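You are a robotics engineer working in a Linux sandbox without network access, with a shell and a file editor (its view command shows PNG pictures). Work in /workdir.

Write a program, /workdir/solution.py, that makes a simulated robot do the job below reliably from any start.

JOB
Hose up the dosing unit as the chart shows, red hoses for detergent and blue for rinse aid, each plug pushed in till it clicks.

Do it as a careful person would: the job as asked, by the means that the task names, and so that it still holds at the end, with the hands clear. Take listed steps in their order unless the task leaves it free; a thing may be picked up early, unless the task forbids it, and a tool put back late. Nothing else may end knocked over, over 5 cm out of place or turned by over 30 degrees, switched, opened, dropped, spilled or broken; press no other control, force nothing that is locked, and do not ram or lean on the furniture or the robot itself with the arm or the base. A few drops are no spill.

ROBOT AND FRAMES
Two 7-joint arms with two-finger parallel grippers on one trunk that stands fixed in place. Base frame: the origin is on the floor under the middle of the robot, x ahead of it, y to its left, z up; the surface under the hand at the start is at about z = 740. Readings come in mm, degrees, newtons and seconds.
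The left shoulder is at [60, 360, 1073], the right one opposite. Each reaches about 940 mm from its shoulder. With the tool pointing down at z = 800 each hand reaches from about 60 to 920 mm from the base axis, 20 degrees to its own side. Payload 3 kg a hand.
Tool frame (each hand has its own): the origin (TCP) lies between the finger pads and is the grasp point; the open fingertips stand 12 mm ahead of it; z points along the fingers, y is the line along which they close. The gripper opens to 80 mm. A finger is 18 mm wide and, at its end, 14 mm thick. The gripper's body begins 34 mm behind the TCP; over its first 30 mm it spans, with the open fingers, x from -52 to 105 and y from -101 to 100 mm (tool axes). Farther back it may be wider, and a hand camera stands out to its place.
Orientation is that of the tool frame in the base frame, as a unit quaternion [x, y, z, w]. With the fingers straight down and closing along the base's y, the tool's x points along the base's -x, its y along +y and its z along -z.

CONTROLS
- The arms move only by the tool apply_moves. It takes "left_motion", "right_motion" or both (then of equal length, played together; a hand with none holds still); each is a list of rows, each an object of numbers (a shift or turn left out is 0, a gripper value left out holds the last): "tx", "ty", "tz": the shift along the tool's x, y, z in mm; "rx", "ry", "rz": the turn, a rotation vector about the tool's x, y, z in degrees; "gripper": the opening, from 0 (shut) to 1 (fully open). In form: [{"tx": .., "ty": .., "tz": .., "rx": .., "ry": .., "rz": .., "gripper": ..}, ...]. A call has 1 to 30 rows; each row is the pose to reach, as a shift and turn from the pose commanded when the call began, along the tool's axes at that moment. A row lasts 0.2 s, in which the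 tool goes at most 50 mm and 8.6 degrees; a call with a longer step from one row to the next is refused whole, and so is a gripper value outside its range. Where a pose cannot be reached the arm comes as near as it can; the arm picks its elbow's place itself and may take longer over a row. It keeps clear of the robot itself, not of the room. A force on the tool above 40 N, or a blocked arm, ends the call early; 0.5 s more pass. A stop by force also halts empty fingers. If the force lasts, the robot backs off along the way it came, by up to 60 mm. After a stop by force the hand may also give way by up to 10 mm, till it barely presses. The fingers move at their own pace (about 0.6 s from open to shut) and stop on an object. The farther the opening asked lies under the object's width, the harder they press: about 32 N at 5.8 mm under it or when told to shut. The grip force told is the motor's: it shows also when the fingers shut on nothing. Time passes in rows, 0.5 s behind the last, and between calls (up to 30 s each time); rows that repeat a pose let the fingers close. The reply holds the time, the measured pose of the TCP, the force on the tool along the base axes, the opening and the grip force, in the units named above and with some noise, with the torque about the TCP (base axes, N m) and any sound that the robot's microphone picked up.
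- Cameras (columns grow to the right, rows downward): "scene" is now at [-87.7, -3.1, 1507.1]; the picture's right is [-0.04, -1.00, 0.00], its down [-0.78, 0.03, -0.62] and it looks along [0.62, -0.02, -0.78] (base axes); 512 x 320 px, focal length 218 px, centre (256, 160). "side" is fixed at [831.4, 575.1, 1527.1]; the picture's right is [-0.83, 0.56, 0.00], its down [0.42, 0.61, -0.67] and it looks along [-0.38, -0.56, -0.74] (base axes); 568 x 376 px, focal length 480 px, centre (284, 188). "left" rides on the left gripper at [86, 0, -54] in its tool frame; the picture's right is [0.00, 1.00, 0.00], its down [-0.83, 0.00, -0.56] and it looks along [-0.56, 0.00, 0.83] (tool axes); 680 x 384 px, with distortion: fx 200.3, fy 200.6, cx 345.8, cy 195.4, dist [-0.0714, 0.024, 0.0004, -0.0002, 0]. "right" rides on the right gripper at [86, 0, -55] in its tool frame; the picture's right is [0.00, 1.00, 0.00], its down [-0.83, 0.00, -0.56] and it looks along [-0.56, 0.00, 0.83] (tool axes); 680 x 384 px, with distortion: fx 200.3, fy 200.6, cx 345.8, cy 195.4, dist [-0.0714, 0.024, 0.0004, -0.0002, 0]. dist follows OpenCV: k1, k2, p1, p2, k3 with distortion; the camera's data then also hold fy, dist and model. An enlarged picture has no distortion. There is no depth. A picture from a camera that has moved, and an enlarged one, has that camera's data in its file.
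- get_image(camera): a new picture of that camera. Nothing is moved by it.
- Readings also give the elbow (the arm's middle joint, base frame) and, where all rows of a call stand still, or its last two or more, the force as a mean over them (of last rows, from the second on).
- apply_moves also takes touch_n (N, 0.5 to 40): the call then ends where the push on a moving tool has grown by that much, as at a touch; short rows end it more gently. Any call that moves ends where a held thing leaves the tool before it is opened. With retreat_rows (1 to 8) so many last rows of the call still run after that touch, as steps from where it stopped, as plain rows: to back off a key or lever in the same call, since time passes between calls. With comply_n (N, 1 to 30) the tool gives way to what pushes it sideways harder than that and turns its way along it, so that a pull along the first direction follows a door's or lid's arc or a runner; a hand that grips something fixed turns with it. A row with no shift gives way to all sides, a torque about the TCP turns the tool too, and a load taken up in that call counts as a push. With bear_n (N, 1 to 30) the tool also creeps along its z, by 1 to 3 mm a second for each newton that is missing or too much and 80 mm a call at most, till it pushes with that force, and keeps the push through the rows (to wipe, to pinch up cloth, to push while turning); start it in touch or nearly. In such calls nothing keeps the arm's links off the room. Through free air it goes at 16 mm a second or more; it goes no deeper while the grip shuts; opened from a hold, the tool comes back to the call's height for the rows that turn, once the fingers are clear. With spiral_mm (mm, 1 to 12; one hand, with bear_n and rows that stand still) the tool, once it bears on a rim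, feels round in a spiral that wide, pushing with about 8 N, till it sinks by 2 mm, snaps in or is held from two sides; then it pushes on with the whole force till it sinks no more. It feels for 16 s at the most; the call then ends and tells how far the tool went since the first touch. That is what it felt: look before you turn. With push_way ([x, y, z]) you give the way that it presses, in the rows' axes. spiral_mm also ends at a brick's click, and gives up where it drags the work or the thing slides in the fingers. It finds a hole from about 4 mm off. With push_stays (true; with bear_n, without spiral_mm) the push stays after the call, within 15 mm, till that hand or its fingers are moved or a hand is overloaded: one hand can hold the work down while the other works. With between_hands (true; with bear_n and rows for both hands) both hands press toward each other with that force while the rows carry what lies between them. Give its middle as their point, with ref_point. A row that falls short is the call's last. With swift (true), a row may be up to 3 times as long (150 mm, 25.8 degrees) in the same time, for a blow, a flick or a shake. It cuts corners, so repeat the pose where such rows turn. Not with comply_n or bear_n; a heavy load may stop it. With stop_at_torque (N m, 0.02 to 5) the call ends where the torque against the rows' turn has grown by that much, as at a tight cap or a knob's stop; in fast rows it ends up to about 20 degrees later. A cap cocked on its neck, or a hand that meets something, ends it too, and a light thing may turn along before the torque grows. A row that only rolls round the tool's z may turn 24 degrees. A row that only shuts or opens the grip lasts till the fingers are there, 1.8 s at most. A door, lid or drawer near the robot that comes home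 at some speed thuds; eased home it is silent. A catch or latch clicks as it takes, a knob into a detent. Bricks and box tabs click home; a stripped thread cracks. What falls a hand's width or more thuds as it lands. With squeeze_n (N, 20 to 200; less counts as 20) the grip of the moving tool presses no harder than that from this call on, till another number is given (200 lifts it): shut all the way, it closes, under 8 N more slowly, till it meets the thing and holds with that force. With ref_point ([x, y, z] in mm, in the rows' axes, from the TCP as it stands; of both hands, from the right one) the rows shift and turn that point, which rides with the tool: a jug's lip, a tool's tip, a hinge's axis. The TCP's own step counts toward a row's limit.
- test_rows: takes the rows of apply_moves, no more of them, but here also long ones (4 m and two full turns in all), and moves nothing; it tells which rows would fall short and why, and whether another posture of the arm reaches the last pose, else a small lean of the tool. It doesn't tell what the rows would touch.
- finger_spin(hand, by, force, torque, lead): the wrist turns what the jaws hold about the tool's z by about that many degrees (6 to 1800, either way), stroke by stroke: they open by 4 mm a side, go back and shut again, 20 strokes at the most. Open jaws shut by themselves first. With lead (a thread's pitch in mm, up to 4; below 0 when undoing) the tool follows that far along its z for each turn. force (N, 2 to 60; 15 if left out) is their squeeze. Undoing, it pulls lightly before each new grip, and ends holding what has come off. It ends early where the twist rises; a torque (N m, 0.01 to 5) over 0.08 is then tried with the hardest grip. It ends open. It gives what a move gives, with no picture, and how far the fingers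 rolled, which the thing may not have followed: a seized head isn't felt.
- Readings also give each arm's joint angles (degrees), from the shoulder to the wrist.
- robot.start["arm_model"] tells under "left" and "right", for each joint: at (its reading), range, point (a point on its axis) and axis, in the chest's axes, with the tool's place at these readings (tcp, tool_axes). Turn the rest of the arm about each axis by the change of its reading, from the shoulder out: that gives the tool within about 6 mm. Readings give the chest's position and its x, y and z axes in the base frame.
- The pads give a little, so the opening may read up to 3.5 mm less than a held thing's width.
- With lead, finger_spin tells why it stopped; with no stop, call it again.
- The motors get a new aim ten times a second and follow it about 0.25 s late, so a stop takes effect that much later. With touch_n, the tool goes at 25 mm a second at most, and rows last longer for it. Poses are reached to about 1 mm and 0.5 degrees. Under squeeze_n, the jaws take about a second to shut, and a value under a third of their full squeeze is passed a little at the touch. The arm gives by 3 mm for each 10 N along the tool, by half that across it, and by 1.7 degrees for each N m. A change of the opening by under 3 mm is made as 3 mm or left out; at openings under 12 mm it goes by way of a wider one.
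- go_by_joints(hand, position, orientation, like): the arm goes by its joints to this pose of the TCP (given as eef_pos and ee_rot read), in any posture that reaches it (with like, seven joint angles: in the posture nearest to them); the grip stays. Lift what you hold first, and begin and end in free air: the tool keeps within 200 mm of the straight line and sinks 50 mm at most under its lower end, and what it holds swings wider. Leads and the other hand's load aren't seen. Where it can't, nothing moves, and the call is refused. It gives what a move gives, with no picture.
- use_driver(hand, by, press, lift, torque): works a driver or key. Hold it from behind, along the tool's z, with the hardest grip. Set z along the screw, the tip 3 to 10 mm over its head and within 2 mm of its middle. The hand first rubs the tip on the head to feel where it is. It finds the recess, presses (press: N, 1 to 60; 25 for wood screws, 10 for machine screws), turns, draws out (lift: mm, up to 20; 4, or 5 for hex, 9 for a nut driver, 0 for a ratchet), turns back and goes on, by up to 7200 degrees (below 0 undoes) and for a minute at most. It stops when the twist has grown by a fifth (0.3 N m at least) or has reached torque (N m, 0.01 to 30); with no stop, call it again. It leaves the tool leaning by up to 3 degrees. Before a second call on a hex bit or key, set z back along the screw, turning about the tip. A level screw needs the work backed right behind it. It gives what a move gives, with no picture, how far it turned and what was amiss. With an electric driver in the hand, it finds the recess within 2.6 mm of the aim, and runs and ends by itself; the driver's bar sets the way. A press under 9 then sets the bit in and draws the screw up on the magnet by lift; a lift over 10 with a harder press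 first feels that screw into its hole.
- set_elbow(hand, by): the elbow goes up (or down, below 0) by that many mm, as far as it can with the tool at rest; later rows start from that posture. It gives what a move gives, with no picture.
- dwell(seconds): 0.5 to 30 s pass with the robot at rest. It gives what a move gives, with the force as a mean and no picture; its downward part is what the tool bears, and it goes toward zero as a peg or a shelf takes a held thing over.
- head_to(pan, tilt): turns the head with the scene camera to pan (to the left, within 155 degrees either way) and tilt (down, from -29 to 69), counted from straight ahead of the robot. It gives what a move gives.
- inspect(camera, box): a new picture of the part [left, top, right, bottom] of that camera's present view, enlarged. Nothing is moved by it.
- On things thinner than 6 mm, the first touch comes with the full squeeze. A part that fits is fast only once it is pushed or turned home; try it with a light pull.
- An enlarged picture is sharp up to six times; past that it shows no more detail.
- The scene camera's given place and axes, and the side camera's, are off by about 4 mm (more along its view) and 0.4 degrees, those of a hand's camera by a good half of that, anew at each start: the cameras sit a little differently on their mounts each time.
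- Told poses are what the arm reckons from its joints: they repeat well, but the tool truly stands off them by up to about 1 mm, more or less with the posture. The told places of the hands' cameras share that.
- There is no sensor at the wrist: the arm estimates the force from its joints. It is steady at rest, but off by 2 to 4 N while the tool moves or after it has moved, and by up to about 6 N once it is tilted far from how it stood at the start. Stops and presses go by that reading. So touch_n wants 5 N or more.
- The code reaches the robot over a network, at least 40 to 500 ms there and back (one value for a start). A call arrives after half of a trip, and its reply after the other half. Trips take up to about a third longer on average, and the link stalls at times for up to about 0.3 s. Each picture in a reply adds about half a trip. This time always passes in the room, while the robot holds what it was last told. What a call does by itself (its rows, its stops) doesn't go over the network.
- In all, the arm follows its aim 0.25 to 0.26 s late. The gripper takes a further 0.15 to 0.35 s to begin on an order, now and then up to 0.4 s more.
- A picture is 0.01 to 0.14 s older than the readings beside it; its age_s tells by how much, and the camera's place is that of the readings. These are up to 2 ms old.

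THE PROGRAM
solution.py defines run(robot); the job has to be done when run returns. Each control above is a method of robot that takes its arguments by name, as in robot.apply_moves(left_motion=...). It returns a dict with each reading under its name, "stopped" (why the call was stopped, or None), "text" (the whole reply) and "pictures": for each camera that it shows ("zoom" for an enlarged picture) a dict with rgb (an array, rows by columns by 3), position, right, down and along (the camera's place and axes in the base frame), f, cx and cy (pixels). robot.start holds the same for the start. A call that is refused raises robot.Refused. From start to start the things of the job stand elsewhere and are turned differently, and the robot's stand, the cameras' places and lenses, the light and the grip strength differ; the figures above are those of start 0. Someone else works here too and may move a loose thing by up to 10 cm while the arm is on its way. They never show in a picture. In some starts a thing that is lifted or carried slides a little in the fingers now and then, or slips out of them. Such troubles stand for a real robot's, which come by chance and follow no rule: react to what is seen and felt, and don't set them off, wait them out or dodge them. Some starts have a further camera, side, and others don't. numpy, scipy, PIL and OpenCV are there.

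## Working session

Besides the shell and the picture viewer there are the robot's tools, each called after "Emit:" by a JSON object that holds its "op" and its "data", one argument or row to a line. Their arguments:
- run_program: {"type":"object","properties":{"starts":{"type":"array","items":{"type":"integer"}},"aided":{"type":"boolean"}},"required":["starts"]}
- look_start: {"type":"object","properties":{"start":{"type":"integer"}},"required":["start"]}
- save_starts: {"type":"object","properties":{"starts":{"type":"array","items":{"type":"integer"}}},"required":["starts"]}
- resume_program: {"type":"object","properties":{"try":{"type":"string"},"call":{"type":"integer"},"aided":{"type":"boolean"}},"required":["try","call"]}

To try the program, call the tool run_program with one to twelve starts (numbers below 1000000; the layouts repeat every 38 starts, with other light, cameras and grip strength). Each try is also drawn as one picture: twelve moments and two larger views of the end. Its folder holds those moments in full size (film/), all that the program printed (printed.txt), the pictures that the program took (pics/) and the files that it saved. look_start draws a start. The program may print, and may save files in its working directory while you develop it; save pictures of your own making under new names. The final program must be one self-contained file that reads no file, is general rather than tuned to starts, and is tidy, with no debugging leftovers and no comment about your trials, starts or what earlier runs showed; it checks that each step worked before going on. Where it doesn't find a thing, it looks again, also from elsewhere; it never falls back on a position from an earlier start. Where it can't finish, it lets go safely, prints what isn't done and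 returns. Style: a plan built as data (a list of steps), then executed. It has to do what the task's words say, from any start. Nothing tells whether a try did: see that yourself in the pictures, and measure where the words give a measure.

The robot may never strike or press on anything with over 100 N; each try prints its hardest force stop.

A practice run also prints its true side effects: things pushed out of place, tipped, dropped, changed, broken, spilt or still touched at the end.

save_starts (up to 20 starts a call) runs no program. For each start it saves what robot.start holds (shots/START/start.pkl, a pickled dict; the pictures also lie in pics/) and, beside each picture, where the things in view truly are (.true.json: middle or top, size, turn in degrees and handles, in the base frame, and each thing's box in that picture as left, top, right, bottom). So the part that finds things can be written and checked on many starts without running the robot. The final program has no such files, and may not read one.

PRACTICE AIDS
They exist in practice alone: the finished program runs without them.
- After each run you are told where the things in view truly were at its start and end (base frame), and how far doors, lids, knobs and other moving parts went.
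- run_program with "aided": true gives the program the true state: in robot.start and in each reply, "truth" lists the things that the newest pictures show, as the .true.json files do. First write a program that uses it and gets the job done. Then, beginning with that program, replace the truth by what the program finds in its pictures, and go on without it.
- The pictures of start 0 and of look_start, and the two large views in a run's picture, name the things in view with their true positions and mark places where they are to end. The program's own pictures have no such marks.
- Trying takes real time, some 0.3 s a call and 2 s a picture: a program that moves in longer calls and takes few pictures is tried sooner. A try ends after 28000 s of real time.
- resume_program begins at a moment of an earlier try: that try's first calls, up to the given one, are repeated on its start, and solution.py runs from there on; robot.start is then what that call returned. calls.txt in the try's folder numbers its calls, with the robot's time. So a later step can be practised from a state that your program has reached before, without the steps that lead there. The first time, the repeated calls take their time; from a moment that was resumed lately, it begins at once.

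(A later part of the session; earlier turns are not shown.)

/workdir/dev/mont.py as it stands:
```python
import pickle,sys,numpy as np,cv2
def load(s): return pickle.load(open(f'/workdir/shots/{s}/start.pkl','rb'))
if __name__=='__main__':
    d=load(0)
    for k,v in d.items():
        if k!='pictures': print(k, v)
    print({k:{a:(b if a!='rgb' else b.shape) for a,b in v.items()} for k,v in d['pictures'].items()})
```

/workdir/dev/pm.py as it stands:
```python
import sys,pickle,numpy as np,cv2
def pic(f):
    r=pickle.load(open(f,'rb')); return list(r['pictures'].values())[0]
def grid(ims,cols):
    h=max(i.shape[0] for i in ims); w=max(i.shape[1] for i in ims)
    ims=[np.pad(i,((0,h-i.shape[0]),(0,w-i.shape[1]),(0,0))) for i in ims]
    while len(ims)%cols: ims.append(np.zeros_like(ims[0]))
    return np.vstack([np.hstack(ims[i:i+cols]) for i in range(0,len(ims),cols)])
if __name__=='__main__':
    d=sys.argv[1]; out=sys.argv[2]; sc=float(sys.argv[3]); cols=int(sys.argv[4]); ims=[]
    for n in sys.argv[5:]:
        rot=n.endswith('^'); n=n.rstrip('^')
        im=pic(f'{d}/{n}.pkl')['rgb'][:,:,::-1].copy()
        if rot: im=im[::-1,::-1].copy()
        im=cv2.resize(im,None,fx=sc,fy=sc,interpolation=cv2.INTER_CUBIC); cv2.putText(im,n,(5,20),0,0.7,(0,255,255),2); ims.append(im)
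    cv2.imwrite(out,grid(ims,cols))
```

View /workdir/runs/004_start0/film.png

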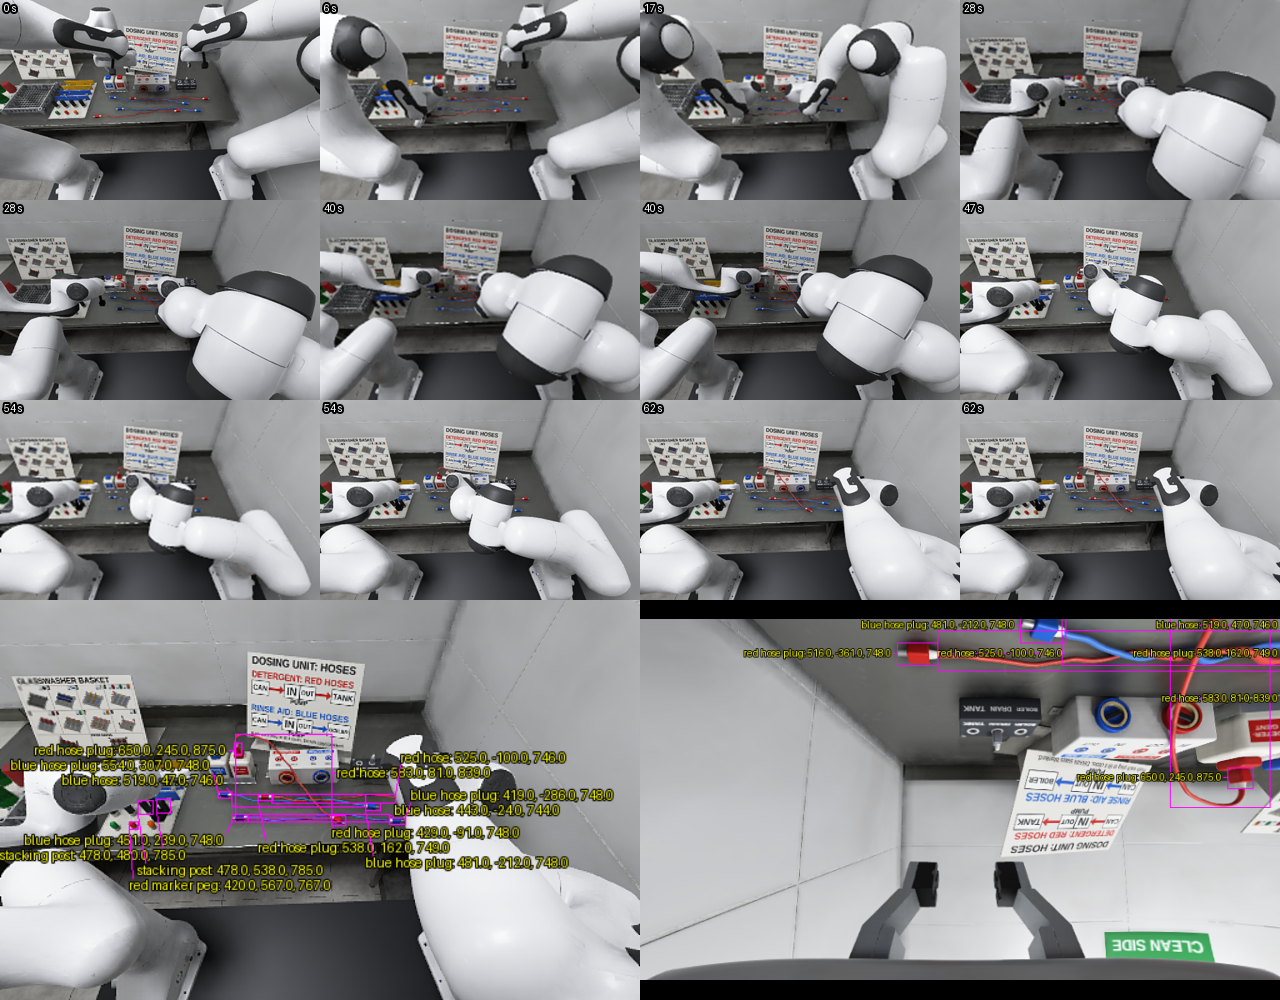

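```bash
mkdir -p /workdir/src; cd /workdir; cat > src/10_arm.py <<'E'
import math

import cv2
import numpy as np
from scipy import ndimage
from scipy.optimize import least_squares
from scipy.spatial import cKDTree
from scipy.spatial.transform import Rotation

HANDS = ("left", "right")
SIDE = {"left": 1, "right": -1}
OTHER = {"left": "right", "right": "left"}
TABLE = 740.0


def vec(*values):
    return np.array(values, float)


X, Y, Z = np.eye(3)


def unit(v):
    return v / np.linalg.norm(v)


def heading(degrees):
    return vec(math.cos(math.radians(degrees)), math.sin(math.radians(degrees)), 0)


def turn(axis, degrees):
    return Rotation.from_rotvec(unit(axis) * degrees, degrees=True).as_matrix()


def grip_frame(tip, up, slant):
    """Tool axes on a plug that points along `tip`; the fingers lean towards the tip by `slant`."""
    up = unit(up - tip * (up @ tip))
    s, c = math.sin(math.radians(slant)), math.cos(math.radians(slant))
    z, x = tip * s - up * c, tip * c + up * s
    return np.column_stack([x, np.cross(z, x), z])


class Arm:
    """Kinematics of one arm, for many postures at once."""

    def __init__(self, start, hand):
        model = start["arm_model"][hand]
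        chest, axes = np.array(start["chest position"]), np.array(start["chest axes"])
        self.home = np.array(model["at"], float)
        self.low, self.high = np.array(model["range"], float).T
        self.points = np.array(model["point"]) @ axes + chest
        self.axes = np.array([unit(a) for a in np.array(model["axis"]) @ axes])
        self.tcp = np.array(model["tcp"]) @ axes + chest
        self.tool = (np.array(model["tool_axes"]) @ axes).T
        self.skew = np.array([np.cross(a, -np.eye(3)) for a in self.axes])

    def forward(self, q):
        """TCP, tool axes, joint points and joint axes for each row of q."""
        angle = np.radians(np.atleast_2d(q) - self.home)
        rot, shift = np.tile(np.eye(3), (len(angle), 1, 1)), np.zeros((len(angle), 3))
        points, axes = [], []
        for i, k in enumerate(self.skew):
            a = angle[:, i, None, None]
            points.append(rot @ self.points[i] + shift)
            axes.append(rot @ self.axes[i])
            rot = rot @ (np.eye(3) + np.sin(a) * k + (1 - np.cos(a)) * (k @ k))
            shift = points[-1] - rot @ self.points[i]
        return rot @ self.tcp + shift, rot @ self.tool, np.stack(points, 1), np.stack(axes, 1)

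    def jacobian(self, q):
        tcp, rot, points, axes = self.forward(q)
        return tcp, rot, np.concatenate([np.cross(axes, tcp[:, None] - points) / 300, axes], 2).transpose(0, 2, 1)

    def inverse(self, place, rot, seeds, rounds=40):
        """Postures near the seeds that reach the pose (rot None: the place alone), and which of them do."""
        q = np.array(seeds, float).reshape(-1, 7)
        for _ in range(rounds):
            tcp, now, jac = self.jacobian(q)
            error = (place - tcp) / 300
            if rot is None:
                jac = jac[:, :3]
            else:
                error = np.hstack([error, Rotation.from_matrix(rot @ now.transpose(0, 2, 1)).as_rotvec()])
            damped = jac @ jac.transpose(0, 2, 1) + 1e-3 * np.eye(error.shape[1])
            step = (jac.transpose(0, 2, 1) @ np.linalg.solve(damped, error[..., None]))[..., 0]
            step *= 0.5 / np.maximum(0.5, np.abs(step).max(1, keepdims=True))
            q = np.clip(q + np.degrees(step), self.low + 4, self.high - 4)
        return q, np.abs(error).max(1) < 2e-3


E
cat > dev/p1.py <<'E'
import sys; sys.path.insert(0,'/workdir/dev')
exec(open('/workdir/src/10_arm.py').read())
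from mont import load
import time
np.set_printoptions(precision=0,suppress=True,linewidth=200)
st=load(3)
def strain(a,h,q,wall):
    tcp,rot,P,W=a.forward(q); J=a.jacobian(q)[2]
    m=np.minimum(q-a.low,a.high-q); c=(4*np.exp(-m/10)).sum(1)
    sg=np.linalg.svd(J,compute_uv=False)[:,-1]; c+=3*np.exp(-sg/0.08)
    E=P[:,3]; c+=np.exp((wall+130-np.minimum(E[:,1],P[:,5,1]))/25)+np.exp((1200-E[:,2])/60)+np.exp((90-SIDE[h]*E[:,1])/50)
    return c,sg,E,P[:,5]
SOCK=dict(boiler=(0,50,785),tank=(0,-50,785),bout=(-10,165,826),bin=(-10,220,826),rout=(-10,288,826),rin=(-10,343,826),rcan=(-8,480,863),bcan=(-8,558,863))
rng=np.random.default_rng(0)
if __name__=='__main__':
 for bx,by in [(558,-235),(658,-335)]:
  b=vec(bx,by,0); print(b)
  def show(n,h,p,R):
    a=Arm(st,h); q,ok=a.inverse(p,R,a.home+rng.normal(size=(120,7))*[40,30,40,20,90,30,90]); q=q[ok]
    if not len(q): print(n,h,'none'); return
    c,sg,E,Wr=strain(a,h,q,by-325); k=np.argmin(c+np.linalg.norm(q-a.home,axis=1)/300); print(f'{n:10s}{h:6s}',len(q),q[k],'c %.2f sg %.2f'%(c[k],sg[k]),E[k],Wr[k])
  show('graspL','left',b+vec(-250,550,756),grip_frame(Y,Z,42)); show('graspL','left',b+vec(-200,380,756),grip_frame(Y,Z,42))
  show('graspR','right',b+vec(-250,50,756),grip_frame(-Y,Z,42)); show('graspR','right',b+vec(-200,-130,756),grip_frame(-Y,Z,42))
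  for n,h,ps in [('rcan','left',(-40,0,15,40)),('bcan','left',(-40,0,40)),('rin','right',(-15,0)),('bin','right',(-15,0)),('rout','left',(0,15)),('bout','left',(0,15)),('boiler','right',(25,35)),('tank','right',(30,50))]:
    for psi in ps: show(n+str(psi),h,b+SOCK[n]+25*Z-8*heading(psi),grip_frame(-Z,-heading(psi),42))
E
time python3 dev/p1.py
```

```text
[ 558. -235.    0.]
graspL    left   91 [ -9.  21.  32. 159. -71.  53.   2.] c 1.04 sg 0.38 [ 245.  345. 1342.] [311. 242. 969.]
graspL    left   97 [ 24.  30.  21. 136. -45.  60.  -6.] c 0.31 sg 0.51 [ 252.  241. 1309.] [349.  71. 968.]
graspR    right  90 [ 19.  25.  25. 147. -48.  56.  -1.] c 0.42 sg 0.51 [ 241. -260. 1326.] [ 307. -112.  969.]
graspR    right  85 [  6.  19.   7. 156. -73.  45.  -6.] c 0.80 sg 0.38 [ 241. -331. 1344.] [ 349. -292.  968.]
rcan-40   left   63 [  39.    8.  -27.  144.  124.   28. -144.] c 0.44 sg 0.29 [ 174.  316. 1376.] [ 430.  279. 1080.]
rcan0     left   45 [-77. -49. 107. 142. 149.  19. -94.] c 2.46 sg 0.35 [  80.   93. 1260.] [ 392.  157. 1031.]
rcan15    left   43 [  79.   18.  -63.  140. -129.   14. -197.] c 1.94 sg 0.18 [ 159.  244. 1362.] [ 441.  243. 1089.]
rcan40    left   45 [-77. -48. 104. 150. -13.   3.  92.] c 1.89 sg 0.46 [  81.  100. 1270.] [ 371.  209. 1028.]
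bcan-40   left   85 [  14.    6.  -13.  146.  112.   32. -143.] c 0.40 sg 0.30 [ 175.  351. 1379.] [ 428.  356. 1079.]
bcan0     left   43 [  93.  -46. -101.  149. -143.   37.  107.] c 2.41 sg 0.38 [ 153.  593. 1282.] [ 406.  407. 1046.]
bcan40    left   35 [ 94.  48. -67. 153.  33.  -8.  48.] c 2.13 sg 0.31 [ 117.   99. 1261.] [354. 244. 983.]
rin-15    right  31 [ 97.  52. -52. 111. -24.  20. 100.] c 2.74 sg 0.40 [  88.  -73. 1227.] [ 379.   64. 1001.]
rin0      right  47 [ 99.  54. -56. 117. -24.   2.  91.] c 2.65 sg 0.37 [  83.  -70. 1222.] [387.  20. 991.]
bin-15    right  43 [103.  51. -63. 131. -30.   4. 103.] c 2.69 sg 0.37 [  72.  -82. 1244.] [ 382.  -59. 1004.]
bin0      right  59 [ 98.  50. -51. 135.  26. -16.  41.] c 2.69 sg 0.32 [  85.  -78. 1237.] [341. -72. 940.]
rout0     left   46 [ 94.  46. -49. 140.  25. -21.  38.] c 2.88 sg 0.31 [ 105.   91. 1253.] [340. 107. 938.]
rout15    left   44 [106.  54. -64. 137.  -5.  -3.  82.] c 2.51 sg 0.50 [  57.   72. 1228.] [361.  93. 980.]
bout0     left   52 [103.  56. -58. 125.  -5.  -4.  74.] c 2.75 sg 0.46 [  67.   66. 1216.] [370.  15. 971.]
bout15    left   34 [104.  56. -59. 119.  -8.  13.  88.] c 2.79 sg 0.46 [  59.   65. 1213.] [367. -27. 988.]
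boiler25  right  13 [  80.   38.  -53.  138.  156.   35. -132.] c 2.47 sg 0.38 [ 166. -140. 1290.] [ 419. -177.  992.]
boiler35  right  55 [  58.   28.  -37.  138.  147.   35. -146.] c 1.09 sg 0.36 [ 210. -212. 1323.] [ 438. -210. 1003.]
tank30    right  51 [  43.   24.  -34.  142.  141.   38. -150.] c 0.75 sg 0.37 [ 231. -265. 1335.] [ 440. -303. 1005.]
tank50    right  91 [  15.   21.  -12.  139.  114.   40. -153.] c 0.34 sg 0.37 [ 248. -329. 1339.] [ 457. -343. 1007.]
[ 658. -335.    0.]
graspL    left   91 [ 19.  28.  15. 138. -52.  56. -11.] c 0.29 sg 0.50 [ 261.  270. 1315.] [391. 141. 968.]
graspL    left   99 [ 33.  43.  15. 107. -40.  72. -16.] c 0.60 sg 0.44 [ 278.  193. 1250.] [434. -31. 966.]
graspR    right  91 [  9.  25.  14. 144. -61.  52. -11.] c 0.35 sg 0.46 [ 261. -306. 1325.] [ 392. -211.  968.]
graspR    right  88 [ -7.  25.   3. 142. -82.  44. -18.] c 0.33 sg 0.39 [ 269. -383. 1324.] [ 431. -389.  966.]
rcan-40   left   84 [  49.   25.  -29.  122.  123.   25. -128.] c 0.38 sg 0.27 [ 222.  234. 1327.] [ 509.  173. 1067.]
rcan0     left   59 [ 81.  48. -54. 113. 141.   3. -89.] c 1.94 sg 0.23 [ 166.  104. 1246.] [ 487.   57. 1026.]
rcan15    left   53 [ 84.  48. -60. 133.   3. -10.  58.] c 1.69 sg 0.43 [ 157.  104. 1252.] [444. 167. 992.]
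rcan40    left   26 [ 87.  49. -62. 123. -15.  19.  94.] c 1.66 sg 0.44 [ 147.  100. 1250.] [ 473.  111. 1031.]
bcan-40   left   81 [  39.   22.  -27.  127.  117.   30. -131.] c 0.28 sg 0.30 [ 228.  272. 1339.] [ 512.  251. 1069.]
bcan0     left   63 [ -59.   53.   72.  131. -133.   45.  102.] c 1.56 sg 0.41 [ 265.  551. 1241.] [ 501.  309. 1041.]
bcan40    left   38 [ 84.  48. -66. 130. -17.   9.  91.] c 1.45 sg 0.44 [ 161.  110. 1258.] [ 471.  187. 1028.]
rin-15    right  35 [ 85.  55. -54. 112. -23.   8.  91.] c 2.33 sg 0.38 [ 152.  -82. 1217.] [470. -35. 991.]
rin0      right  65 [ 83.  55. -54. 117. -17. -10.  74.] c 2.45 sg 0.37 [ 161.  -83. 1214.] [470. -77. 972.]
bin-15    right  56 [ 84.  54. -59. 128. -12.  -9.  78.] c 2.29 sg 0.42 [ 159.  -87. 1223.] [ 457. -153.  976.]
bin0      right  51 [  64.   41.  -44.  108. -147.    1. -174.] c 1.75 sg 0.23 [ 221. -157. 1272.] [ 545. -106. 1055.]
rout0     left   45 [ 82.  55. -52. 111. -24.  -4.  82.] c 2.43 sg 0.33 [ 163.   82. 1211.] [478.  40. 981.]
rout15    left   39 [ 79.  51. -46. 105. -37.  16. 102.] c 2.36 sg 0.33 [ 173.   95. 1227.] [ 481.   -3. 1003.]
bout0     left   82 [ 62.  52. -23.  86. -56.  22. 102.] c 2.36 sg 0.29 [ 227.  113. 1207.] [ 498.  -84. 1003.]
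bout15    left   84 [ 64.  55. -22.  79. -45.  38. 103.] c 2.93 sg 0.33 [ 221.  101. 1190.] [ 483. -126. 1005.]
boiler25  right  51 [  35.   33.  -27.  123.  139.   30. -141.] c 0.65 sg 0.32 [ 274. -257. 1297.] [ 529. -283.  999.]
boiler35  right  76 [  23.   31.  -17.  123.  126.   33. -143.] c 0.38 sg 0.33 [ 283. -293. 1303.] [ 533. -307. 1000.]
tank30    right  85 [  11.   31.  -16.  124.  120.   35. -142.] c 0.32 sg 0.34 [ 290. -339. 1305.] [ 531. -396. 1000.]
tank50    right  90 [  -6.   31.   -4.  121.   93.   41. -141.] c 0.28 sg 0.38 [ 293. -389. 1300.] [ 541. -438.  999.]
real	0m1.449s
user	0m1.604s
sys	0m0.028s
```

```bash
cd /workdir; cat > dev/e1.py <<'E'
import pickle
np.set_printoptions(precision=0,suppress=True,linewidth=200)
SOCK=dict(boiler=(0,50,785),tank=(0,-50,785),bout=(-10,165,826),bin=(-10,220,826),rout=(-10,288,826),rin=(-10,343,826),rcan=(-8,480,863),bcan=(-8,558,863))
TH=43
DOWN=grip_frame(-X,Z,0)
class Bot:
    def __init__(s,robot):
        s.r=robot; s.last=robot.start; s.arms={h:Arm(robot.start,h) for h in HANDS}; s.rng=np.random.default_rng(0); s.n=0
    def pose(s,h): return np.array(s.last[h+'_eef_pos'],float),Rotation.from_quat(s.last[h+'_ee_rot']).as_matrix()
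    def q(s,h): return np.array(s.last[h+'_joint angles'],float)
    def call(s,name,**k):
        r=getattr(s.r,name)(**k)
        if 'left_eef_pos' in r: s.last=r
        if r['stopped']: print('   STOP',name,r['stopped'][:150])
        if 'heard' in r['text']: print('   ',[l for l in r['text'].split('\n') if 'heard' in l])
        return r
    def rows(s,h,p,R,n,g=None):
        p0,R0=s.pose(h); d=R0.T@(p-p0); w=Rotation.from_matrix(R0.T@R).as_rotvec(degrees=True); out=[]
        for i in range(1,n+1):
            row=dict(zip(('tx','ty','tz','rx','ry','rz'),map(float,np.r_[d,w]*i/n)))
            if g is not None: row['gripper']=g
            out.append(row)
        return out
    def move(s,goals,mm=30,deg=7,g=None,**k):
        n=1
        for h,(p,R) in goals.items():
            p0,R0=s.pose(h); n=max(n,math.ceil(np.linalg.norm(p-p0)/mm),math.ceil(np.degrees(Rotation.from_matrix(R0.T@R).magnitude())/deg))
        while True:
            m={h+'_motion':s.rows(h,p,R,n,g)[:30] for h,(p,R) in goals.items()}
            r=s.call('apply_moves',**m,**k)
            if n<=30 or r['stopped']: break
            n-=30
        for h,(p,R) in goals.items(): print('  move',h,s.pose(h)[0],'err %.1f'%np.linalg.norm(s.pose(h)[0]-p),s.q(h),s.last[h+'_elbow'],'t',r['time'])
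        return r
    def grip(s,h,g): return s.call('apply_moves',**{h+'_motion':[{'gripper':g}]*2})
    def strain(s,h,q):
        a=s.arms[h]; tcp,rot,P,W=a.forward(q); J=a.jacobian(q)[2]
        m=np.minimum(q-a.low,a.high-q); c=(4*np.exp(-m/10)).sum(1)
        sg=np.linalg.svd(J,compute_uv=False)[:,-1]; c+=3*np.exp(-sg/0.08)
        E=P[:,3]; c+=np.exp((s.wall+130-np.minimum(E[:,1],P[:,5,1]))/25)+np.exp((1200-E[:,2])/60)+np.exp((90-SIDE[h]*E[:,1])/50)
        return c+np.linalg.norm(q-a.home,axis=1)/300
    def posture(s,h,p,R):
        a=s.arms[h]; q,ok=a.inverse(p,R,a.home+s.rng.normal(size=(150,7))*[40,30,40,20,90,30,90]); q=q[ok]
        return q[np.argmin(s.strain(h,q))]
    def travel(s,h,p,R,q=None):
        a=s.arms[h]
        if q is None: q=s.posture(h,p,R)
        else: q=a.inverse(p,R,q)[0][0]
        q0=s.q(h); p0=s.pose(h)[0]; n=math.ceil(np.abs(q-q0).max()/50)
        for i in range(1,n+1):
            qi=a.inverse(p0+(p-p0)*i/n,None,q0+(q-q0)*i/n)[0][0]; t,r=a.forward(qi)[:2]
            rep=s.call('go_by_joints',hand=h,position=t[0].tolist(),orientation=Rotation.from_matrix(r[0]).as_quat().tolist(),like=qi.tolist())
            print('  travel',h,t[0],qi,'dq',s.q(h)-qi,'err %.1f'%np.linalg.norm(s.pose(h)[0]-t[0]),'t',rep['time'])
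            if rep['stopped']: return rep
    def shot(s,cam,name,box=None):
        r=s.call('get_image',camera=cam) if box is None else s.call('inspect',camera=cam,box=box)
        if cam in HANDS: r['tool']=s.pose(cam)
        pickle.dump(r,open(name+'.pkl','wb')); return r
    def side(s,name):
        c=s.r.start['pictures']['side']; Q=(s.b+vec(-90,250,820)-c['position']); u=c['cx']+c['f']*(Q@c['right'])/(Q@c['along']); v=c['cy']+c['f']*(Q@c['down'])/(Q@c['along'])
        l=int(np.clip(u-165,0,568-330)); t=int(np.clip(v-100,0,376-218))
        return s.shot('side',name,[l,t,l+330,t+218])
    def take(s,h,c,tip):
        R=grip_frame(tip,Z,TH); p=c-4.5*tip
        s.travel(h,vec(p[0],p[1],860),R); s.move({h:(vec(p[0],p[1],772),R)},g=0.36)
        s.move({h:(vec(p[0],p[1],750),R)},mm=3,touch_n=6); z=s.pose(h)[0][2]
        s.move({h:(vec(p[0],p[1],max(z+1.5,756)),R)}); s.grip(h,0); print('took',h,z,s.last[h+'_finger_gap'])
    def insert(s,h,name,psi):
        S=s.b+SOCK[name]; d=heading(psi); R=grip_frame(-Z,-d,TH); p=S-8*d
        q=s.posture(h,p+25*Z,R); print('insert',name,q)
        s.travel(h,p-70*d+120*Z,R,q); s.move({h:(p+80*Z,R)}); s.shot(h,name+'_hover'); s.move({h:(p+37*Z,R)},mm=15); s.shot(h,name+'_low',[230,90,460,220]); s.side(name+'_side')
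        r=s.call('apply_moves',**{h+'_motion':[{}]*3},bear_n=25,spiral_mm=5,push_way=(R.T@-Z).tolist())
        print('  seated',name,(s.pose(h)[0]-p).round(1).tolist(),s.q(h),r['time'],[l for l in r['text'].split('\n') if 'since' in l])
        s.shot(h,name+'_in',[230,90,460,220]); s.grip(h,0.4); p=s.pose(h)[0]
        s.move({h:(p-40*R[:,2],R)},mm=15);s.move({h:(p-130*d+110*Z,R)})
    def rest(s,h):
        s.travel(h,vec(s.b[0]-200,s.b[1]+(560 if h=='left' else -60),1050),grip_frame(heading(180-45*SIDE[h]),Z,0))
def hoses(T):
    out=[]
    for i,t in enumerate(T):
        if t['name'].endswith(' hose'):
            C=np.array(t['corners']); pr=[]
            for u in T[i+1:i+3]:
                c=np.array(u['centre']); e=C[np.argmin(np.linalg.norm(C-c,axis=1))]; a=c-e; a[2]=0; pr.append((c,unit(a)))
            out.append(sorted(pr,key=lambda e:-e[0][1]))
    return out
def setup(robot):
    b=Bot(robot); T=robot.start['truth']
    bl=[t for t in T if t['name']=='blanking plug'][0]['centre']; b.b=vec(bl[0],bl[1],0); b.wall=bl[1]-325
    return b,hoses(T)
def install(b,hose,ends,mid):
    for h,(c,tip) in zip(HANDS,hose): b.take(h,c,tip)
    b.move({h:(b.pose(h)[0]+vec(0,-15*SIDE[h],70),b.pose(h)[1]) for h in HANDS})
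    b.move({h:(b.b+vec(-200,mid+170*SIDE[h],980),grip_frame(Y*SIDE[h],Z,0)) for h in HANDS})
    for h,name,psi in ends:
        b.insert(h,name,psi); b.rest(h)
    b.side(name+'_done'); b.shot('scene',name+'_scene',[150,60,360,191])
E
cat src/10_arm.py dev/e1.py > solution.py; cat >> solution.py <<'E'
def run(robot):
    b,H=setup(robot)
    install(b,H[0],[('left','rcan',-35),('right','rin',-10)],370)
    install(b,H[1],[('right','boiler',30),('left','bout',5)],180)
E
```

```text
(no output)
```

Emit:
{"op": "run_program", "data": {
  "starts": [9],
  "aided": true
}}

```text
start 9: the program crashed; ended at 2 s after 2 calls; force stops 0; side effects: none; picture: runs/007_start9/film.png
truly, at the start (base frame, mm): red hose middle [279.0, 40.0, 744.0]; red hose plug middle [283.0, 304.0, 748.0], turned -63.0 degrees; red hose plug middle [276.0, -223.0, 748.0], turned -80.0 degrees; blue hose middle [349.0, -46.0, 744.0]; blue hose plug middle [338.0, 218.0, 748.0], turned -87.0 degrees; blue hose plug middle [374.0, -310.0, 748.0], turned -79.0 degrees; red hose middle [471.0, -83.0, 744.0]; red hose plug middle [458.0, 180.0, 748.0], turned -59.0 degrees; red hose plug middle [484.0, -346.0, 748.0], turned -76.0 degrees; blue hose middle [403.0, 137.0, 744.0]; blue hose plug middle [420.0, 399.0, 748.0], turned -1.0 degrees; blue hose plug middle [386.0, -126.0, 748.0], turned 16.0 degrees; blanking plug middle [558.0, -235.0, 798.0], turned 90.0 degrees; hose chart middle [718.0, 12.0, 903.0], turned -100.0 degrees; stacking post middle [378.0, 480.0, 785.0], turned 90.0 degrees
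truly, at the end (base frame, mm): red hose middle [279.0, 40.0, 744.0]; red hose plug middle [283.0, 304.0, 748.0], turned -63.0 degrees; red hose plug middle [276.0, -223.0, 748.0], turned -80.0 degrees; blue hose middle [349.0, -46.0, 744.0]; blue hose plug middle [338.0, 218.0, 748.0], turned -87.0 degrees; blue hose plug middle [374.0, -310.0, 748.0], turned -79.0 degrees; red hose middle [471.0, -83.0, 744.0]; red hose plug middle [458.0, 180.0, 748.0], turned -59.0 degrees; red hose plug middle [484.0, -346.0, 748.0], turned -76.0 degrees; blue hose middle [403.0, 137.0, 744.0]; blue hose plug middle [420.0, 399.0, 748.0], turned -1.0 degrees; blue hose plug middle [386.0, -126.0, 748.0], turned 16.0 degrees; stacking post middle [378.0, 480.0, 785.0], turned 90.0 degrees; blanking plug middle [558.0, -235.0, 798.0], turned 90.0 degrees; hose chart middle [718.0, 12.0, 903.0], turned -100.0 degrees; stacking post middle [378.0, 538.0, 785.0], turned 90.0 degrees
  travel left [415. 254. 969.] [-27.  -0.  60. 137. -32.  84.   8.] dq [ 13.   0. -13.  -0.   0.   0.   0.] err 0.4 t 2.3
Traceback (most recent call last):
  File "solution.py", line 190, in run
    install(b,H[0],[('left','rcan',-35),('right','rin',-10)],370)
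    ~~~~~~~^^^^^^^^^^^^^^^^^^^^^^^^^^^^^^^^^^^^^^^^^^^^^^^^^^^^^^
  File "solution.py", line 182, in install
    for h,(c,tip) in zip(HANDS,hose): b.take(h,c,tip)
                                      ~~~~~~^^^^^^^^^
  File "solution.py", line 155, in take
    s.travel(h,vec(p[0],p[1],860),R); s.move({h:(vec(p[0],p[1],772),R)},g=0.36)
    ~~~~~~~~^^^^^^^^^^^^^^^^^^^^^^^^
  File "solution.py", line 142, in travel
    rep=s.call('go_by_joints',hand=h,position=t[0].tolist(),orientation=Rotation.from_matrix(r[0]).as_quat().tolist(),like=qi.tolist())
  File "solution.py", line 102, in call
    r=getattr(s.r,name)(**k)
Refused: it found no way there; nothing moved
```

```bash
cd /workdir; cat src/10_arm.py dev/e1.py > solution.py; cat >> solution.py <<'E'
def run(robot):
    b,H=setup(robot); h='left'; a=b.arms[h]; c,tip=H[0][0]; R=grip_frame(tip,Z,TH)
    def go(p,R,like):
        k=dict(like=like.tolist()) if like is not None else {}
        try:
            r=b.call('go_by_joints',hand=h,position=p.tolist(),orientation=Rotation.from_matrix(R).as_quat().tolist(),**k); print('ok',p,like,b.q(h),b.last[h+'_elbow'],r['time'])
        except robot.Refused as e: print('refused',p,like,e)
    for z in (950,860):
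      for x in (400,340,283):
        p=vec(x,304,z); q=b.posture(h,p,R)
        print(b.call('test_rows',left_motion=b.rows(h,p,R,1))['text'][:300])
        go(p,R,q)
    go(p,R,None)
    b.move({h:(p,R)}); b.move({h:(vec(283,304,775),R)}); b.side('s')
E
```

```text
(no output)
```

Emit:
{"op": "run_program", "data": {
  "starts": [9],
  "aided": true
}}

```text
start 9: the program ran to its end; ended at 13 s after 16 calls; force stops 0; side effects: none; picture: runs/008_start9/film.png
truly, at the start (base frame, mm): red hose middle [279.0, 40.0, 744.0]; red hose plug middle [283.0, 304.0, 748.0], turned -63.0 degrees; red hose plug middle [276.0, -223.0, 748.0], turned -80.0 degrees; blue hose middle [349.0, -46.0, 744.0]; blue hose plug middle [338.0, 218.0, 748.0], turned -87.0 degrees; blue hose plug middle [374.0, -310.0, 748.0], turned -79.0 degrees; red hose middle [471.0, -83.0, 744.0]; red hose plug middle [458.0, 180.0, 748.0], turned -59.0 degrees; red hose plug middle [484.0, -346.0, 748.0], turned -76.0 degrees; blue hose middle [403.0, 137.0, 744.0]; blue hose plug middle [420.0, 399.0, 748.0], turned -1.0 degrees; blue hose plug middle [386.0, -126.0, 748.0], turned 16.0 degrees; blanking plug middle [558.0, -235.0, 798.0], turned 90.0 degrees; hose chart middle [718.0, 12.0, 903.0], turned -100.0 degrees; stacking post middle [378.0, 480.0, 785.0], turned 90.0 degrees
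truly, at the end (base frame, mm): red hose middle [279.0, 40.0, 744.0]; red hose plug middle [283.0, 304.0, 748.0], turned -63.0 degrees; red hose plug middle [276.0, -223.0, 748.0], turned -80.0 degrees; blue hose middle [349.0, -46.0, 744.0]; blue hose plug middle [338.0, 218.0, 748.0], turned -87.0 degrees; blue hose plug middle [374.0, -310.0, 748.0], turned -79.0 degrees; red hose middle [471.0, -83.0, 744.0]; red hose plug middle [458.0, 180.0, 748.0], turned -59.0 degrees; red hose plug middle [484.0, -346.0, 748.0], turned -76.0 degrees; blue hose middle [403.0, 137.0, 744.0]; blue hose plug middle [420.0, 399.0, 748.0], turned -1.0 degrees; blue hose plug middle [386.0, -126.0, 748.0], turned 16.0 degrees; stacking post middle [378.0, 480.0, 785.0], turned 90.0 degrees; stacking post middle [378.0, 538.0, 785.0], turned 90.0 degrees; blanking plug middle [558.0, -235.0, 798.0], turned 90.0 degrees; long divider middle [435.0, 567.0, 771.0], turned -90.0 degrees
every row is in reach
ok [400. 304. 950.] [ 32. -12.  -5. 154. -43.  67. -37.] [ 30. -12.  -3. 154. -43.  67. -37.] [74.0, 357.0, 1399.1] 2.1
every row is in reach
ok [340. 304. 950.] [ 84. -33. -52. 160. -55.  87. -21.] [ 80. -31. -48. 160. -54.  85. -23.] [102.0, 484.1, 1372.0] 4.4
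every row is in reach
ok [283. 304. 950.] [ 89. -46. -51. 166. -54.  97. -14.] [ 85. -42. -47. 167. -52.  93. -16.] [104.9, 537.1, 1344.1] 5.6
every row is in reach
ok [400. 304. 860.] [ 13.   3.  12. 153. -50.  56. -26.] [ 20.   3.   4. 153. -50.  56. -27.] [151.0, 319.0, 1383.9] 8.5
every row is in reach
ok [340. 304. 860.] [ 34.  -4.  -4. 162. -48.  56. -23.] [ 34.  -4.  -4. 162. -48.  56. -23.] [113.0, 331.9, 1394.0] 9.7
every row is in reach
refused [283. 304. 860.] [-71.  43.  99. 167. -69.  90.  -1.] it found no way there; nothing moved
ok [283. 304. 860.] None [ 37. -11.  -1. 170. -44.  56. -20.] [78.0, 347.9, 1399.1] 10.8
  move left [283. 304. 860.] err 0.2 [ 37. -11.  -1. 170. -44.  56. -20.] [78.0, 347.9, 1399.1] t 11.6
  move left [283. 303. 775.] err 1.0 [ 35.  12.  -2. 164. -57.  44.  -4.] [183.9, 278.9, 1363.9] t 12.8
```

```bash
cd /workdir; python3 - <<'E'
s=open('dev/e1.py').read()
s=s.replace("s.travel(h,vec(p[0],p[1],860),R); s.move({h:(vec(p[0],p[1],772),R)},g=0.36)","s.move({h:(vec(p[0],p[1],860),R)}); s.move({h:(vec(p[0],p[1],772),R)},g=0.36)")
s=s.replace("c=(4*np.exp(-m/10)).sum(1)","c=(4*np.exp(-m/vec(10,10,10,3,10,10,10))).sum(1)")
s=s.replace("np.linalg.norm(q-a.home,axis=1)/300","np.linalg.norm(q-vec(10,10,0,135,0,55,0),axis=1)/200")
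open('dev/e1.py','w').write(s)
E
cat src/10_arm.py dev/e1.py > solution.py; cat >> solution.py <<'E'
def run(robot):
    b,H=setup(robot)
    install(b,H[0],[('left','rcan',-35),('right','rin',-10)],370)
    install(b,H[1],[('right','boiler',30),('left','bout',5)],180)
E
```

```text
(no output)
```

Emit:
{"op": "run_program", "data": {
  "starts": [9],
  "aided": true
}}

```text
start 9: the program ran to its end; ended at 140 s after 91 calls; force stops 0; side effects: none; picture: runs/009_start9/film.png
truly, at the start (base frame, mm): red hose middle [279.0, 40.0, 744.0]; red hose plug middle [283.0, 304.0, 748.0], turned -63.0 degrees; red hose plug middle [276.0, -223.0, 748.0], turned -80.0 degrees; blue hose middle [349.0, -46.0, 744.0]; blue hose plug middle [338.0, 218.0, 748.0], turned -87.0 degrees; blue hose plug middle [374.0, -310.0, 748.0], turned -79.0 degrees; red hose middle [471.0, -83.0, 744.0]; red hose plug middle [458.0, 180.0, 748.0], turned -59.0 degrees; red hose plug middle [484.0, -346.0, 748.0], turned -76.0 degrees; blue hose middle [403.0, 137.0, 744.0]; blue hose plug middle [420.0, 399.0, 748.0], turned -1.0 degrees; blue hose plug middle [386.0, -126.0, 748.0], turned 16.0 degrees; blanking plug middle [558.0, -235.0, 798.0], turned 90.0 degrees; hose chart middle [718.0, 12.0, 903.0], turned -100.0 degrees; stacking post middle [378.0, 480.0, 785.0], turned 90.0 degrees
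truly, at the end (base frame, mm): red hose middle [563.0, 143.0, 985.0]; red hose plug middle [550.0, 245.0, 875.0], turned 144.0 degrees; red hose plug middle [548.0, 110.0, 838.0], turned -10.0 degrees; blue hose middle [593.0, -154.0, 946.0]; blue hose plug middle [547.0, -70.0, 842.0], turned -175.0 degrees; blue hose plug middle [558.0, -186.0, 802.0], turned 30.0 degrees; red hose middle [471.0, -83.0, 744.0]; red hose plug middle [458.0, 180.0, 748.0], turned -59.0 degrees; red hose plug middle [484.0, -346.0, 748.0], turned -76.0 degrees; blue hose middle [403.0, 137.0, 744.0]; blue hose plug middle [420.0, 399.0, 748.0], turned -1.0 degrees; blue hose plug middle [386.0, -126.0, 748.0], turned 16.0 degrees; blanking plug middle [558.0, -236.0, 798.0], turned 91.0 degrees; stacking post middle [378.0, 480.0, 785.0], turned 90.0 degrees; orange marker peg middle [320.0, 509.0, 767.0], turned 90.0 degrees; stacking post middle [378.0, 538.0, 785.0], turned 90.0 degrees
 t 95.3
  move right [ 552. -190.  822.] err 1.2 [  70.   30.  -46.  138.  150.   32. -140.] [187.0, -188.0, 1319.9] t 96.5
   STOP apply_moves stopped in row 3 (right hand): it sank and bears again, or is held from two sides; the commanded pose is now the measured one
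  seated boiler [-0.7, -0.5, 20.7] [  72.   34.  -47.  137.  155.   32. -142.] 106.0 ['the right tool went since the first touch: [-0.8, 1.2, -4.7]']
  move right [ 525. -204.  833.] err 3.0 [  73.   24.  -50.  143.  150.   32. -143.] [171.9, -208.0, 1339.1] t 108.6
  move right [ 436. -252.  916.] err 0.7 [  64.  -16.  -52.  157.  162.   12. -184.] [99.9, -425.0, 1391.1] t 110.2
   STOP go_by_joints stopped (right hand): the arm was blocked (forearm on something outside); the commanded pose is now the measured one
  travel right [ 417. -263.  949.] [  44.  -29.  -38.  168.  124.   22. -148.] dq [ 12.  11.  -6.  -8.  28.  -7. -24.] err 33.6 t 112.2
insert bout [ 99.  51. -57. 121. -30.   4.  97.]
  travel left [386.  67. 971.] [ 51. -12.  -9. 149.  -4.  39. -17.] dq [-2. -0.  1.  0.  1. -0. -1.] err 0.5 t 113.8
  travel left [414.  19. 963.] [ 75.  -4. -30. 143. -14.  32.  21.] dq [-6.  0.  6.  0.  1. -0. -1.] err 0.3 t 115.5
  travel left [442. -29. 954.] [100.   7. -53. 137. -24.  25.  58.] dq [-3. -0.  3. -0. -2. -0.  1.] err 0.3 t 117.2
  travel left [470. -77. 946.] [119.  36. -71. 131. -34.  15.  96.] dq [ 1.  1. -1.  0.  2. -0. -2.] err 0.9 t 118.9
  move left [540. -71. 904.] err 1.9 [102.  43. -60. 123. -29.   8.  91.] [79.0, 103.9, 1274.9] t 120.0
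  move left [539. -70. 864.] err 0.9 [101.  50. -58. 122. -27.   4.  94.] [80.0, 82.1, 1243.0] t 121.3
   STOP apply_moves stopped in row 3 (left hand): it sank and bears again, or is held from two sides; the commanded pose is now the measured one
  seated bout [-0.7, 0.4, 20.6] [102.  55. -59. 122. -25.   2.  97.] 129.7 ['the left tool went since the first touch: [-1.2, 0.2, -4.7]']
  move left [510. -72. 873.] err 0.9 [107.  48. -61. 126. -26.   5.  95.] [53.0, 88.0, 1254.1] t 132.4
  move left [410. -82. 957.] err 0.5 [135.  36. -79. 136. -27.  19.  94.] [-24.1, 163.0, 1319.1] t 133.9
  travel left [393.  54. 988.] [ 99. -20. -58. 145. -20.  45.  52.] dq [-4.  2.  4.  0.  3. -1. -2.] err 0.5 t 136.2
  travel left [ 375.  189. 1019.] [ 55. -33. -29. 155. -12.  56.   9.] dq [-2.  0.  2.  0.  2. -0. -1.] err 0.5 t 138.2
  travel left [ 358.  325. 1050.] [ 14. -46.  -7. 162.  -6.  64. -33.] dq [ 0.  0. -0. -0.  0.  0.  0.] err 0.1 t 140.1
```

```bash
cd /workdir; head -c 7500 runs/009_start9/printed.txt; python3 dev/pm.py runs/009_start9 view/a.png 0.9 3 rcan_side rin_side rin_done boiler_side bout_side bout_done rcan_low^ rin_low^ rin_scene boiler_low^ boiler_in^ bout_scene
```

```text
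  move left [282. 300. 860.] err 0.5 [ 22. -11.  16. 170. -40.  55. -23.] [67.0, 332.0, 1398.1] t 3.6
  move left [284. 299. 772.] err 1.1 [ 18.  14.  13. 163. -60.  47.  -2.] [199.0, 294.1, 1361.0] t 4.7
   STOP apply_moves stopped in row 8 (left hand): the force on the tool changed by as much as was asked; the commanded pose now lies on the row's line, as far along as th
  move left [283. 299. 755.] err 5.1 [ 19.  18.  12. 162. -63.  47.   2.] [218.9, 288.1, 1349.1] t 6.9
  move left [283. 299. 757.] err 0.3 [ 19.  18.  12. 162. -63.  47.   2.] [218.0, 287.9, 1350.1] t 7.8
took left 755.1 16.7
  move right [ 276. -219.  860.] err 0.7 [ 28.  -3.  22. 160. -30.  61. -17.] [101.1, -303.9, 1392.2] t 12.7
  move right [ 276. -218.  771.] err 1.2 [ 27.  18.  18. 155. -44.  52.  -3.] [199.9, -260.2, 1350.0] t 13.9
   STOP apply_moves stopped in row 8 (right hand): the force on the tool changed by as much as was asked; the commanded pose now lies on the row's line, as far along as t
  move right [ 276. -219.  755.] err 5.1 [ 28.  21.  17. 154. -47.  51.  -0.] [216.0, -251.8, 1338.9] t 16.1
  move right [ 276. -218.  756.] err 1.0 [ 28.  21.  17. 154. -47.  52.  -0.] [215.2, -252.0, 1338.8] t 16.9
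took right 755.0 16.7
  move left [283. 284. 827.] err 0.5 [ 20.  -1.  18. 167. -45.  52. -14.] [120.9, 311.0, 1390.1] t 19.4
  move right [ 276. -203.  826.] err 0.6 [ 27.   7.  22. 156. -34.  59. -11.] [146.0, -280.0, 1378.1] t 19.4
  move left [358. 305. 980.] err 0.7 [ 23. -40. -15. 169. -12.  50. -71.] [-60.0, 433.9, 1367.9] t 21.8
  move right [358. -35. 982.] err 1.6 [ 30. -12.  17. 145.   4.  46. -46.] [60.0, -331.9, 1398.2] t 21.8
insert rcan [  65.   11.  -51.  144.  130.   27. -141.]
  travel left [400. 300. 981.] [ 29. -37. -34. 170.  31.  35. -96.] dq [ 0. -0. -0. -0. -0. -0.  0.] err 0.2 t 23.6
  travel left [443. 295. 982.] [  46.  -36.  -43.  167.   76.   14. -121.] dq [-1.  0.  1.  0.  0.  0. -0.] err 0.5 t 25.5
  travel left [486. 290. 983.] [  67.  -27.  -53.  152.  119.   -2. -147.] dq [-3.  1.  3.  1. -3.  1.  4.] err 0.5 t 27.2
  move left [543. 251. 943.] err 1.1 [  68.   -1.  -52.  144.  122.   16. -137.] [137.1, 345.0, 1390.0] t 28.4
  move left [544. 250. 900.] err 0.7 [  66.    9.  -52.  144.  128.   25. -140.] [159.0, 297.0, 1378.0] t 29.6
   STOP apply_moves stopped in row 3 (left hand): it sank and bears again, or is held from two sides; the commanded pose is now the measured one
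    ['heard: snap']
  seated rcan [-0.3, 0.4, 16.1] [  65.   13.  -51.  145.  132.   31. -143.] 34.9 ['the left tool went since the first touch: [-0.4, 0.4, -9.0]']
  move left [520. 267. 905.] err 1.5 [  65.    2.  -53.  148.  128.   22. -145.] [145.1, 334.0, 1386.9] t 37.5
  move left [437. 324. 990.] err 0.8 [  61.  -44.  -51.  160.  113.  -12. -147.] [29.0, 549.1, 1338.0] t 39.3
  travel left [ 440.  350. 1053.] [  32.  -52.  -42.  170.   88.   18. -109.] dq [-0.  0.  0.  0. -1.  0.  1.] err 0.3 t 41.0
  travel left [ 384.  325. 1030.] [ 17. -47. -31. 170.  30.  46. -71.] dq [-0. -0. -0.  0. -0. -0.  0.] err 0.3 t 43.2
  travel left [ 358.  325. 1050.] [ 14. -46.  -7. 162.  -6.  64. -33.] dq [-0. -0.  0.  0.  0. -0. -0.] err 0.2 t 44.9
insert rin [ 98.  52. -53. 113. -23.  14.  96.]
  travel right [396.  17. 970.] [ 59.  -1. -10. 137.  -6.  40.   1.] dq [-5. -0.  5.  0.  0. -0. -0.] err 0.4 t 46.8
  travel right [433.  69. 958.] [ 89.  11. -38. 129. -16.  34.  48.] dq [-0. -0.  0.  0. -0. -0.  0.] err 0.3 t 48.6
  travel right [471. 122. 946.] [115.  38. -63. 121. -26.  25.  95.] dq [ 0.  0. -0.  0.  0. -0. -0.] err 1.0 t 50.5
  move right [539. 109. 905.] err 1.5 [101.  45. -56. 115. -24.  18.  92.] [80.1, -95.0, 1262.0] t 51.7
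  move right [541. 109. 863.] err 0.8 [ 98.  51. -54. 114. -22.  16.  94.] [86.3, -78.2, 1234.9] t 52.9
   STOP apply_moves stopped in row 3 (right hand): it sank and bears again, or is held from two sides; the commanded pose is now the measured one
    ['heard: snap']
  seated rin [-0.3, 2.0, 17.1] [ 99.  55. -54. 113. -21.  14.  96.] 58.1 ['the right tool went since the first touch: [-0.7, 2.3, -13.1]']
  move right [512. 116. 870.] err 0.9 [104.  50. -56. 117. -22.  16.  96.] [62.0, -80.9, 1243.0] t 61.0
  move right [412. 134. 954.] err 1.0 [125.  37. -67. 124. -24.  30.  97.] [-2.1, -141.1, 1306.9] t 62.5
  travel right [394.  -9. 986.] [ 88.  -6. -40. 138. -13.  47.  51.] dq [-4.  0.  4.  0.  1. -0. -1.] err 1.3 t 64.5
  travel right [ 376. -152. 1018.] [ 44. -24. -12. 151.  -1.  57.   5.] dq [-1.  0.  1.  0.  1.  0. -1.] err 0.6 t 66.4
  travel right [ 358. -295. 1050.] [  0. -45.  11. 161.   9.  64. -41.] dq [ 1.  0. -1.  0. -1. -0.  1.] err 0.6 t 68.3
  move left [338. 214. 859.] err 0.9 [ 23.   5.  18. 150. -33.  64. -18.] [147.1, 294.0, 1381.1] t 71.1
  move left [339. 213. 773.] err 1.3 [ 24.  21.  15. 146. -43.  56.  -7.] [224.0, 263.0, 1338.1] t 72.3
   STOP apply_moves stopped in row 8 (left hand): the force on the tool changed by as much as was asked; the commanded pose now lies on the row's line, as far along as th
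  move left [339. 213. 755.] err 4.8 [ 24.  25.  14. 145. -45.  54.  -5.] [238.0, 257.2, 1326.1] t 74.5
  move left [339. 213. 756.] err 0.5 [ 24.  24.  14. 146. -45.  54.  -5.] [237.0, 257.8, 1328.1] t 75.3
took left 754.8 16.7
  move right [ 374. -306.  860.] err 0.7 [-10.  -2.  36. 160. -54.  52. -27.] [122.0, -321.0, 1391.1] t 79.4
  move right [ 373. -305.  772.] err 0.7 [-10.  21.  32. 153. -75.  56.  -8.] [243.0, -346.9, 1343.1] t 80.6
   STOP apply_moves stopped in row 8 (right hand): the force on the tool changed by as much as was asked; the commanded pose now lies on the row's line, as far along as t
  move right [ 373. -306.  755.] err 5.2 [ -9.  25.  31. 152. -78.  56.  -5.] [261.0, -348.9, 1330.0] t 82.8
  move right [ 374. -306.  757.] err 0.5 [ -9.  24.  31. 152. -77.  56.  -5.] [260.2, -349.0, 1331.0] t 83.6
took right 755.2 16.7
  move left [338. 199. 827.] err 0.7 [ 24.  12.  18. 148. -36.  61. -13.] [178.9, 279.0, 1366.0] t 86.3
  move right [ 373. -291.  827.] err 0.0 [-10.   8.  38. 157. -61.  54. -18.] [175.1, -328.9, 1377.0] t 86.3
  move left [357. 114. 980.] err 1.2 [ 29. -21.  12. 155.   5.  46. -54.] [20.0, 362.8, 1397.0] t 88.5
  move right [ 358. -225.  980.] err 0.4 [ 12. -34.  13. 165.  10.  48. -73.] [-49.0, -365.1, 1381.1] t 88.5
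insert boiler [  69.   32.  -46.  137.  151.   34. -139.]
  travel right [ 402. -225.  955.] [  29.  -23.  -17.  165.   56.   36. -103.] dq [-0. -0.  0.  0.  0. -0.  0.] err 0.6 t 90.3
  travel right [ 446. -224.  930.] [  54.  -15.  -40.  160.  104.   25. -132.] dq [-3.  1.  3.  0. -1.  1.  1.] err 0.2 t 92.2
  travel right [ 490. -224.  905.] [  80.   -1.  -62.  149.  152.   16. -161.] dq [-10.   0.  10.   0.  -1.   0.   1.] err 0.7 t 94.1
  move right [ 550. -189.  865.] err 0.8 [  72.   21.  -49.  138.  146.   26. -140.] [169.9, -221.9, 1347.9] t 95.3
  move right [ 552. -190.  822.] err 1.2 [  70.   30.  -46.  138.  150.   32. -140.] [187.0, -188.0, 1319.9] t 96.5
   STOP apply_moves stopped in row 3 (right hand): it sank and bears again, or is held from two sides; the commanded pose is now the measured one
  seated boiler [-0.7, -0.5, 20.7] [  72.   34.  -47.  137.  155.   32. -142.] 106.0 ['the right tool went since the first touch: [-0.8, 1.2, -4.7]']
  move right [ 525. -204.  833.] err 3.0 [  73.   24.  -50.  143.  150.   32. -143.] [171.9, -208.0, 1339.1] t 108.6
  move right [ 436. -252.  916.] err 0.7 [  64.  -16.  -52.  157.  162.   12. -1
```

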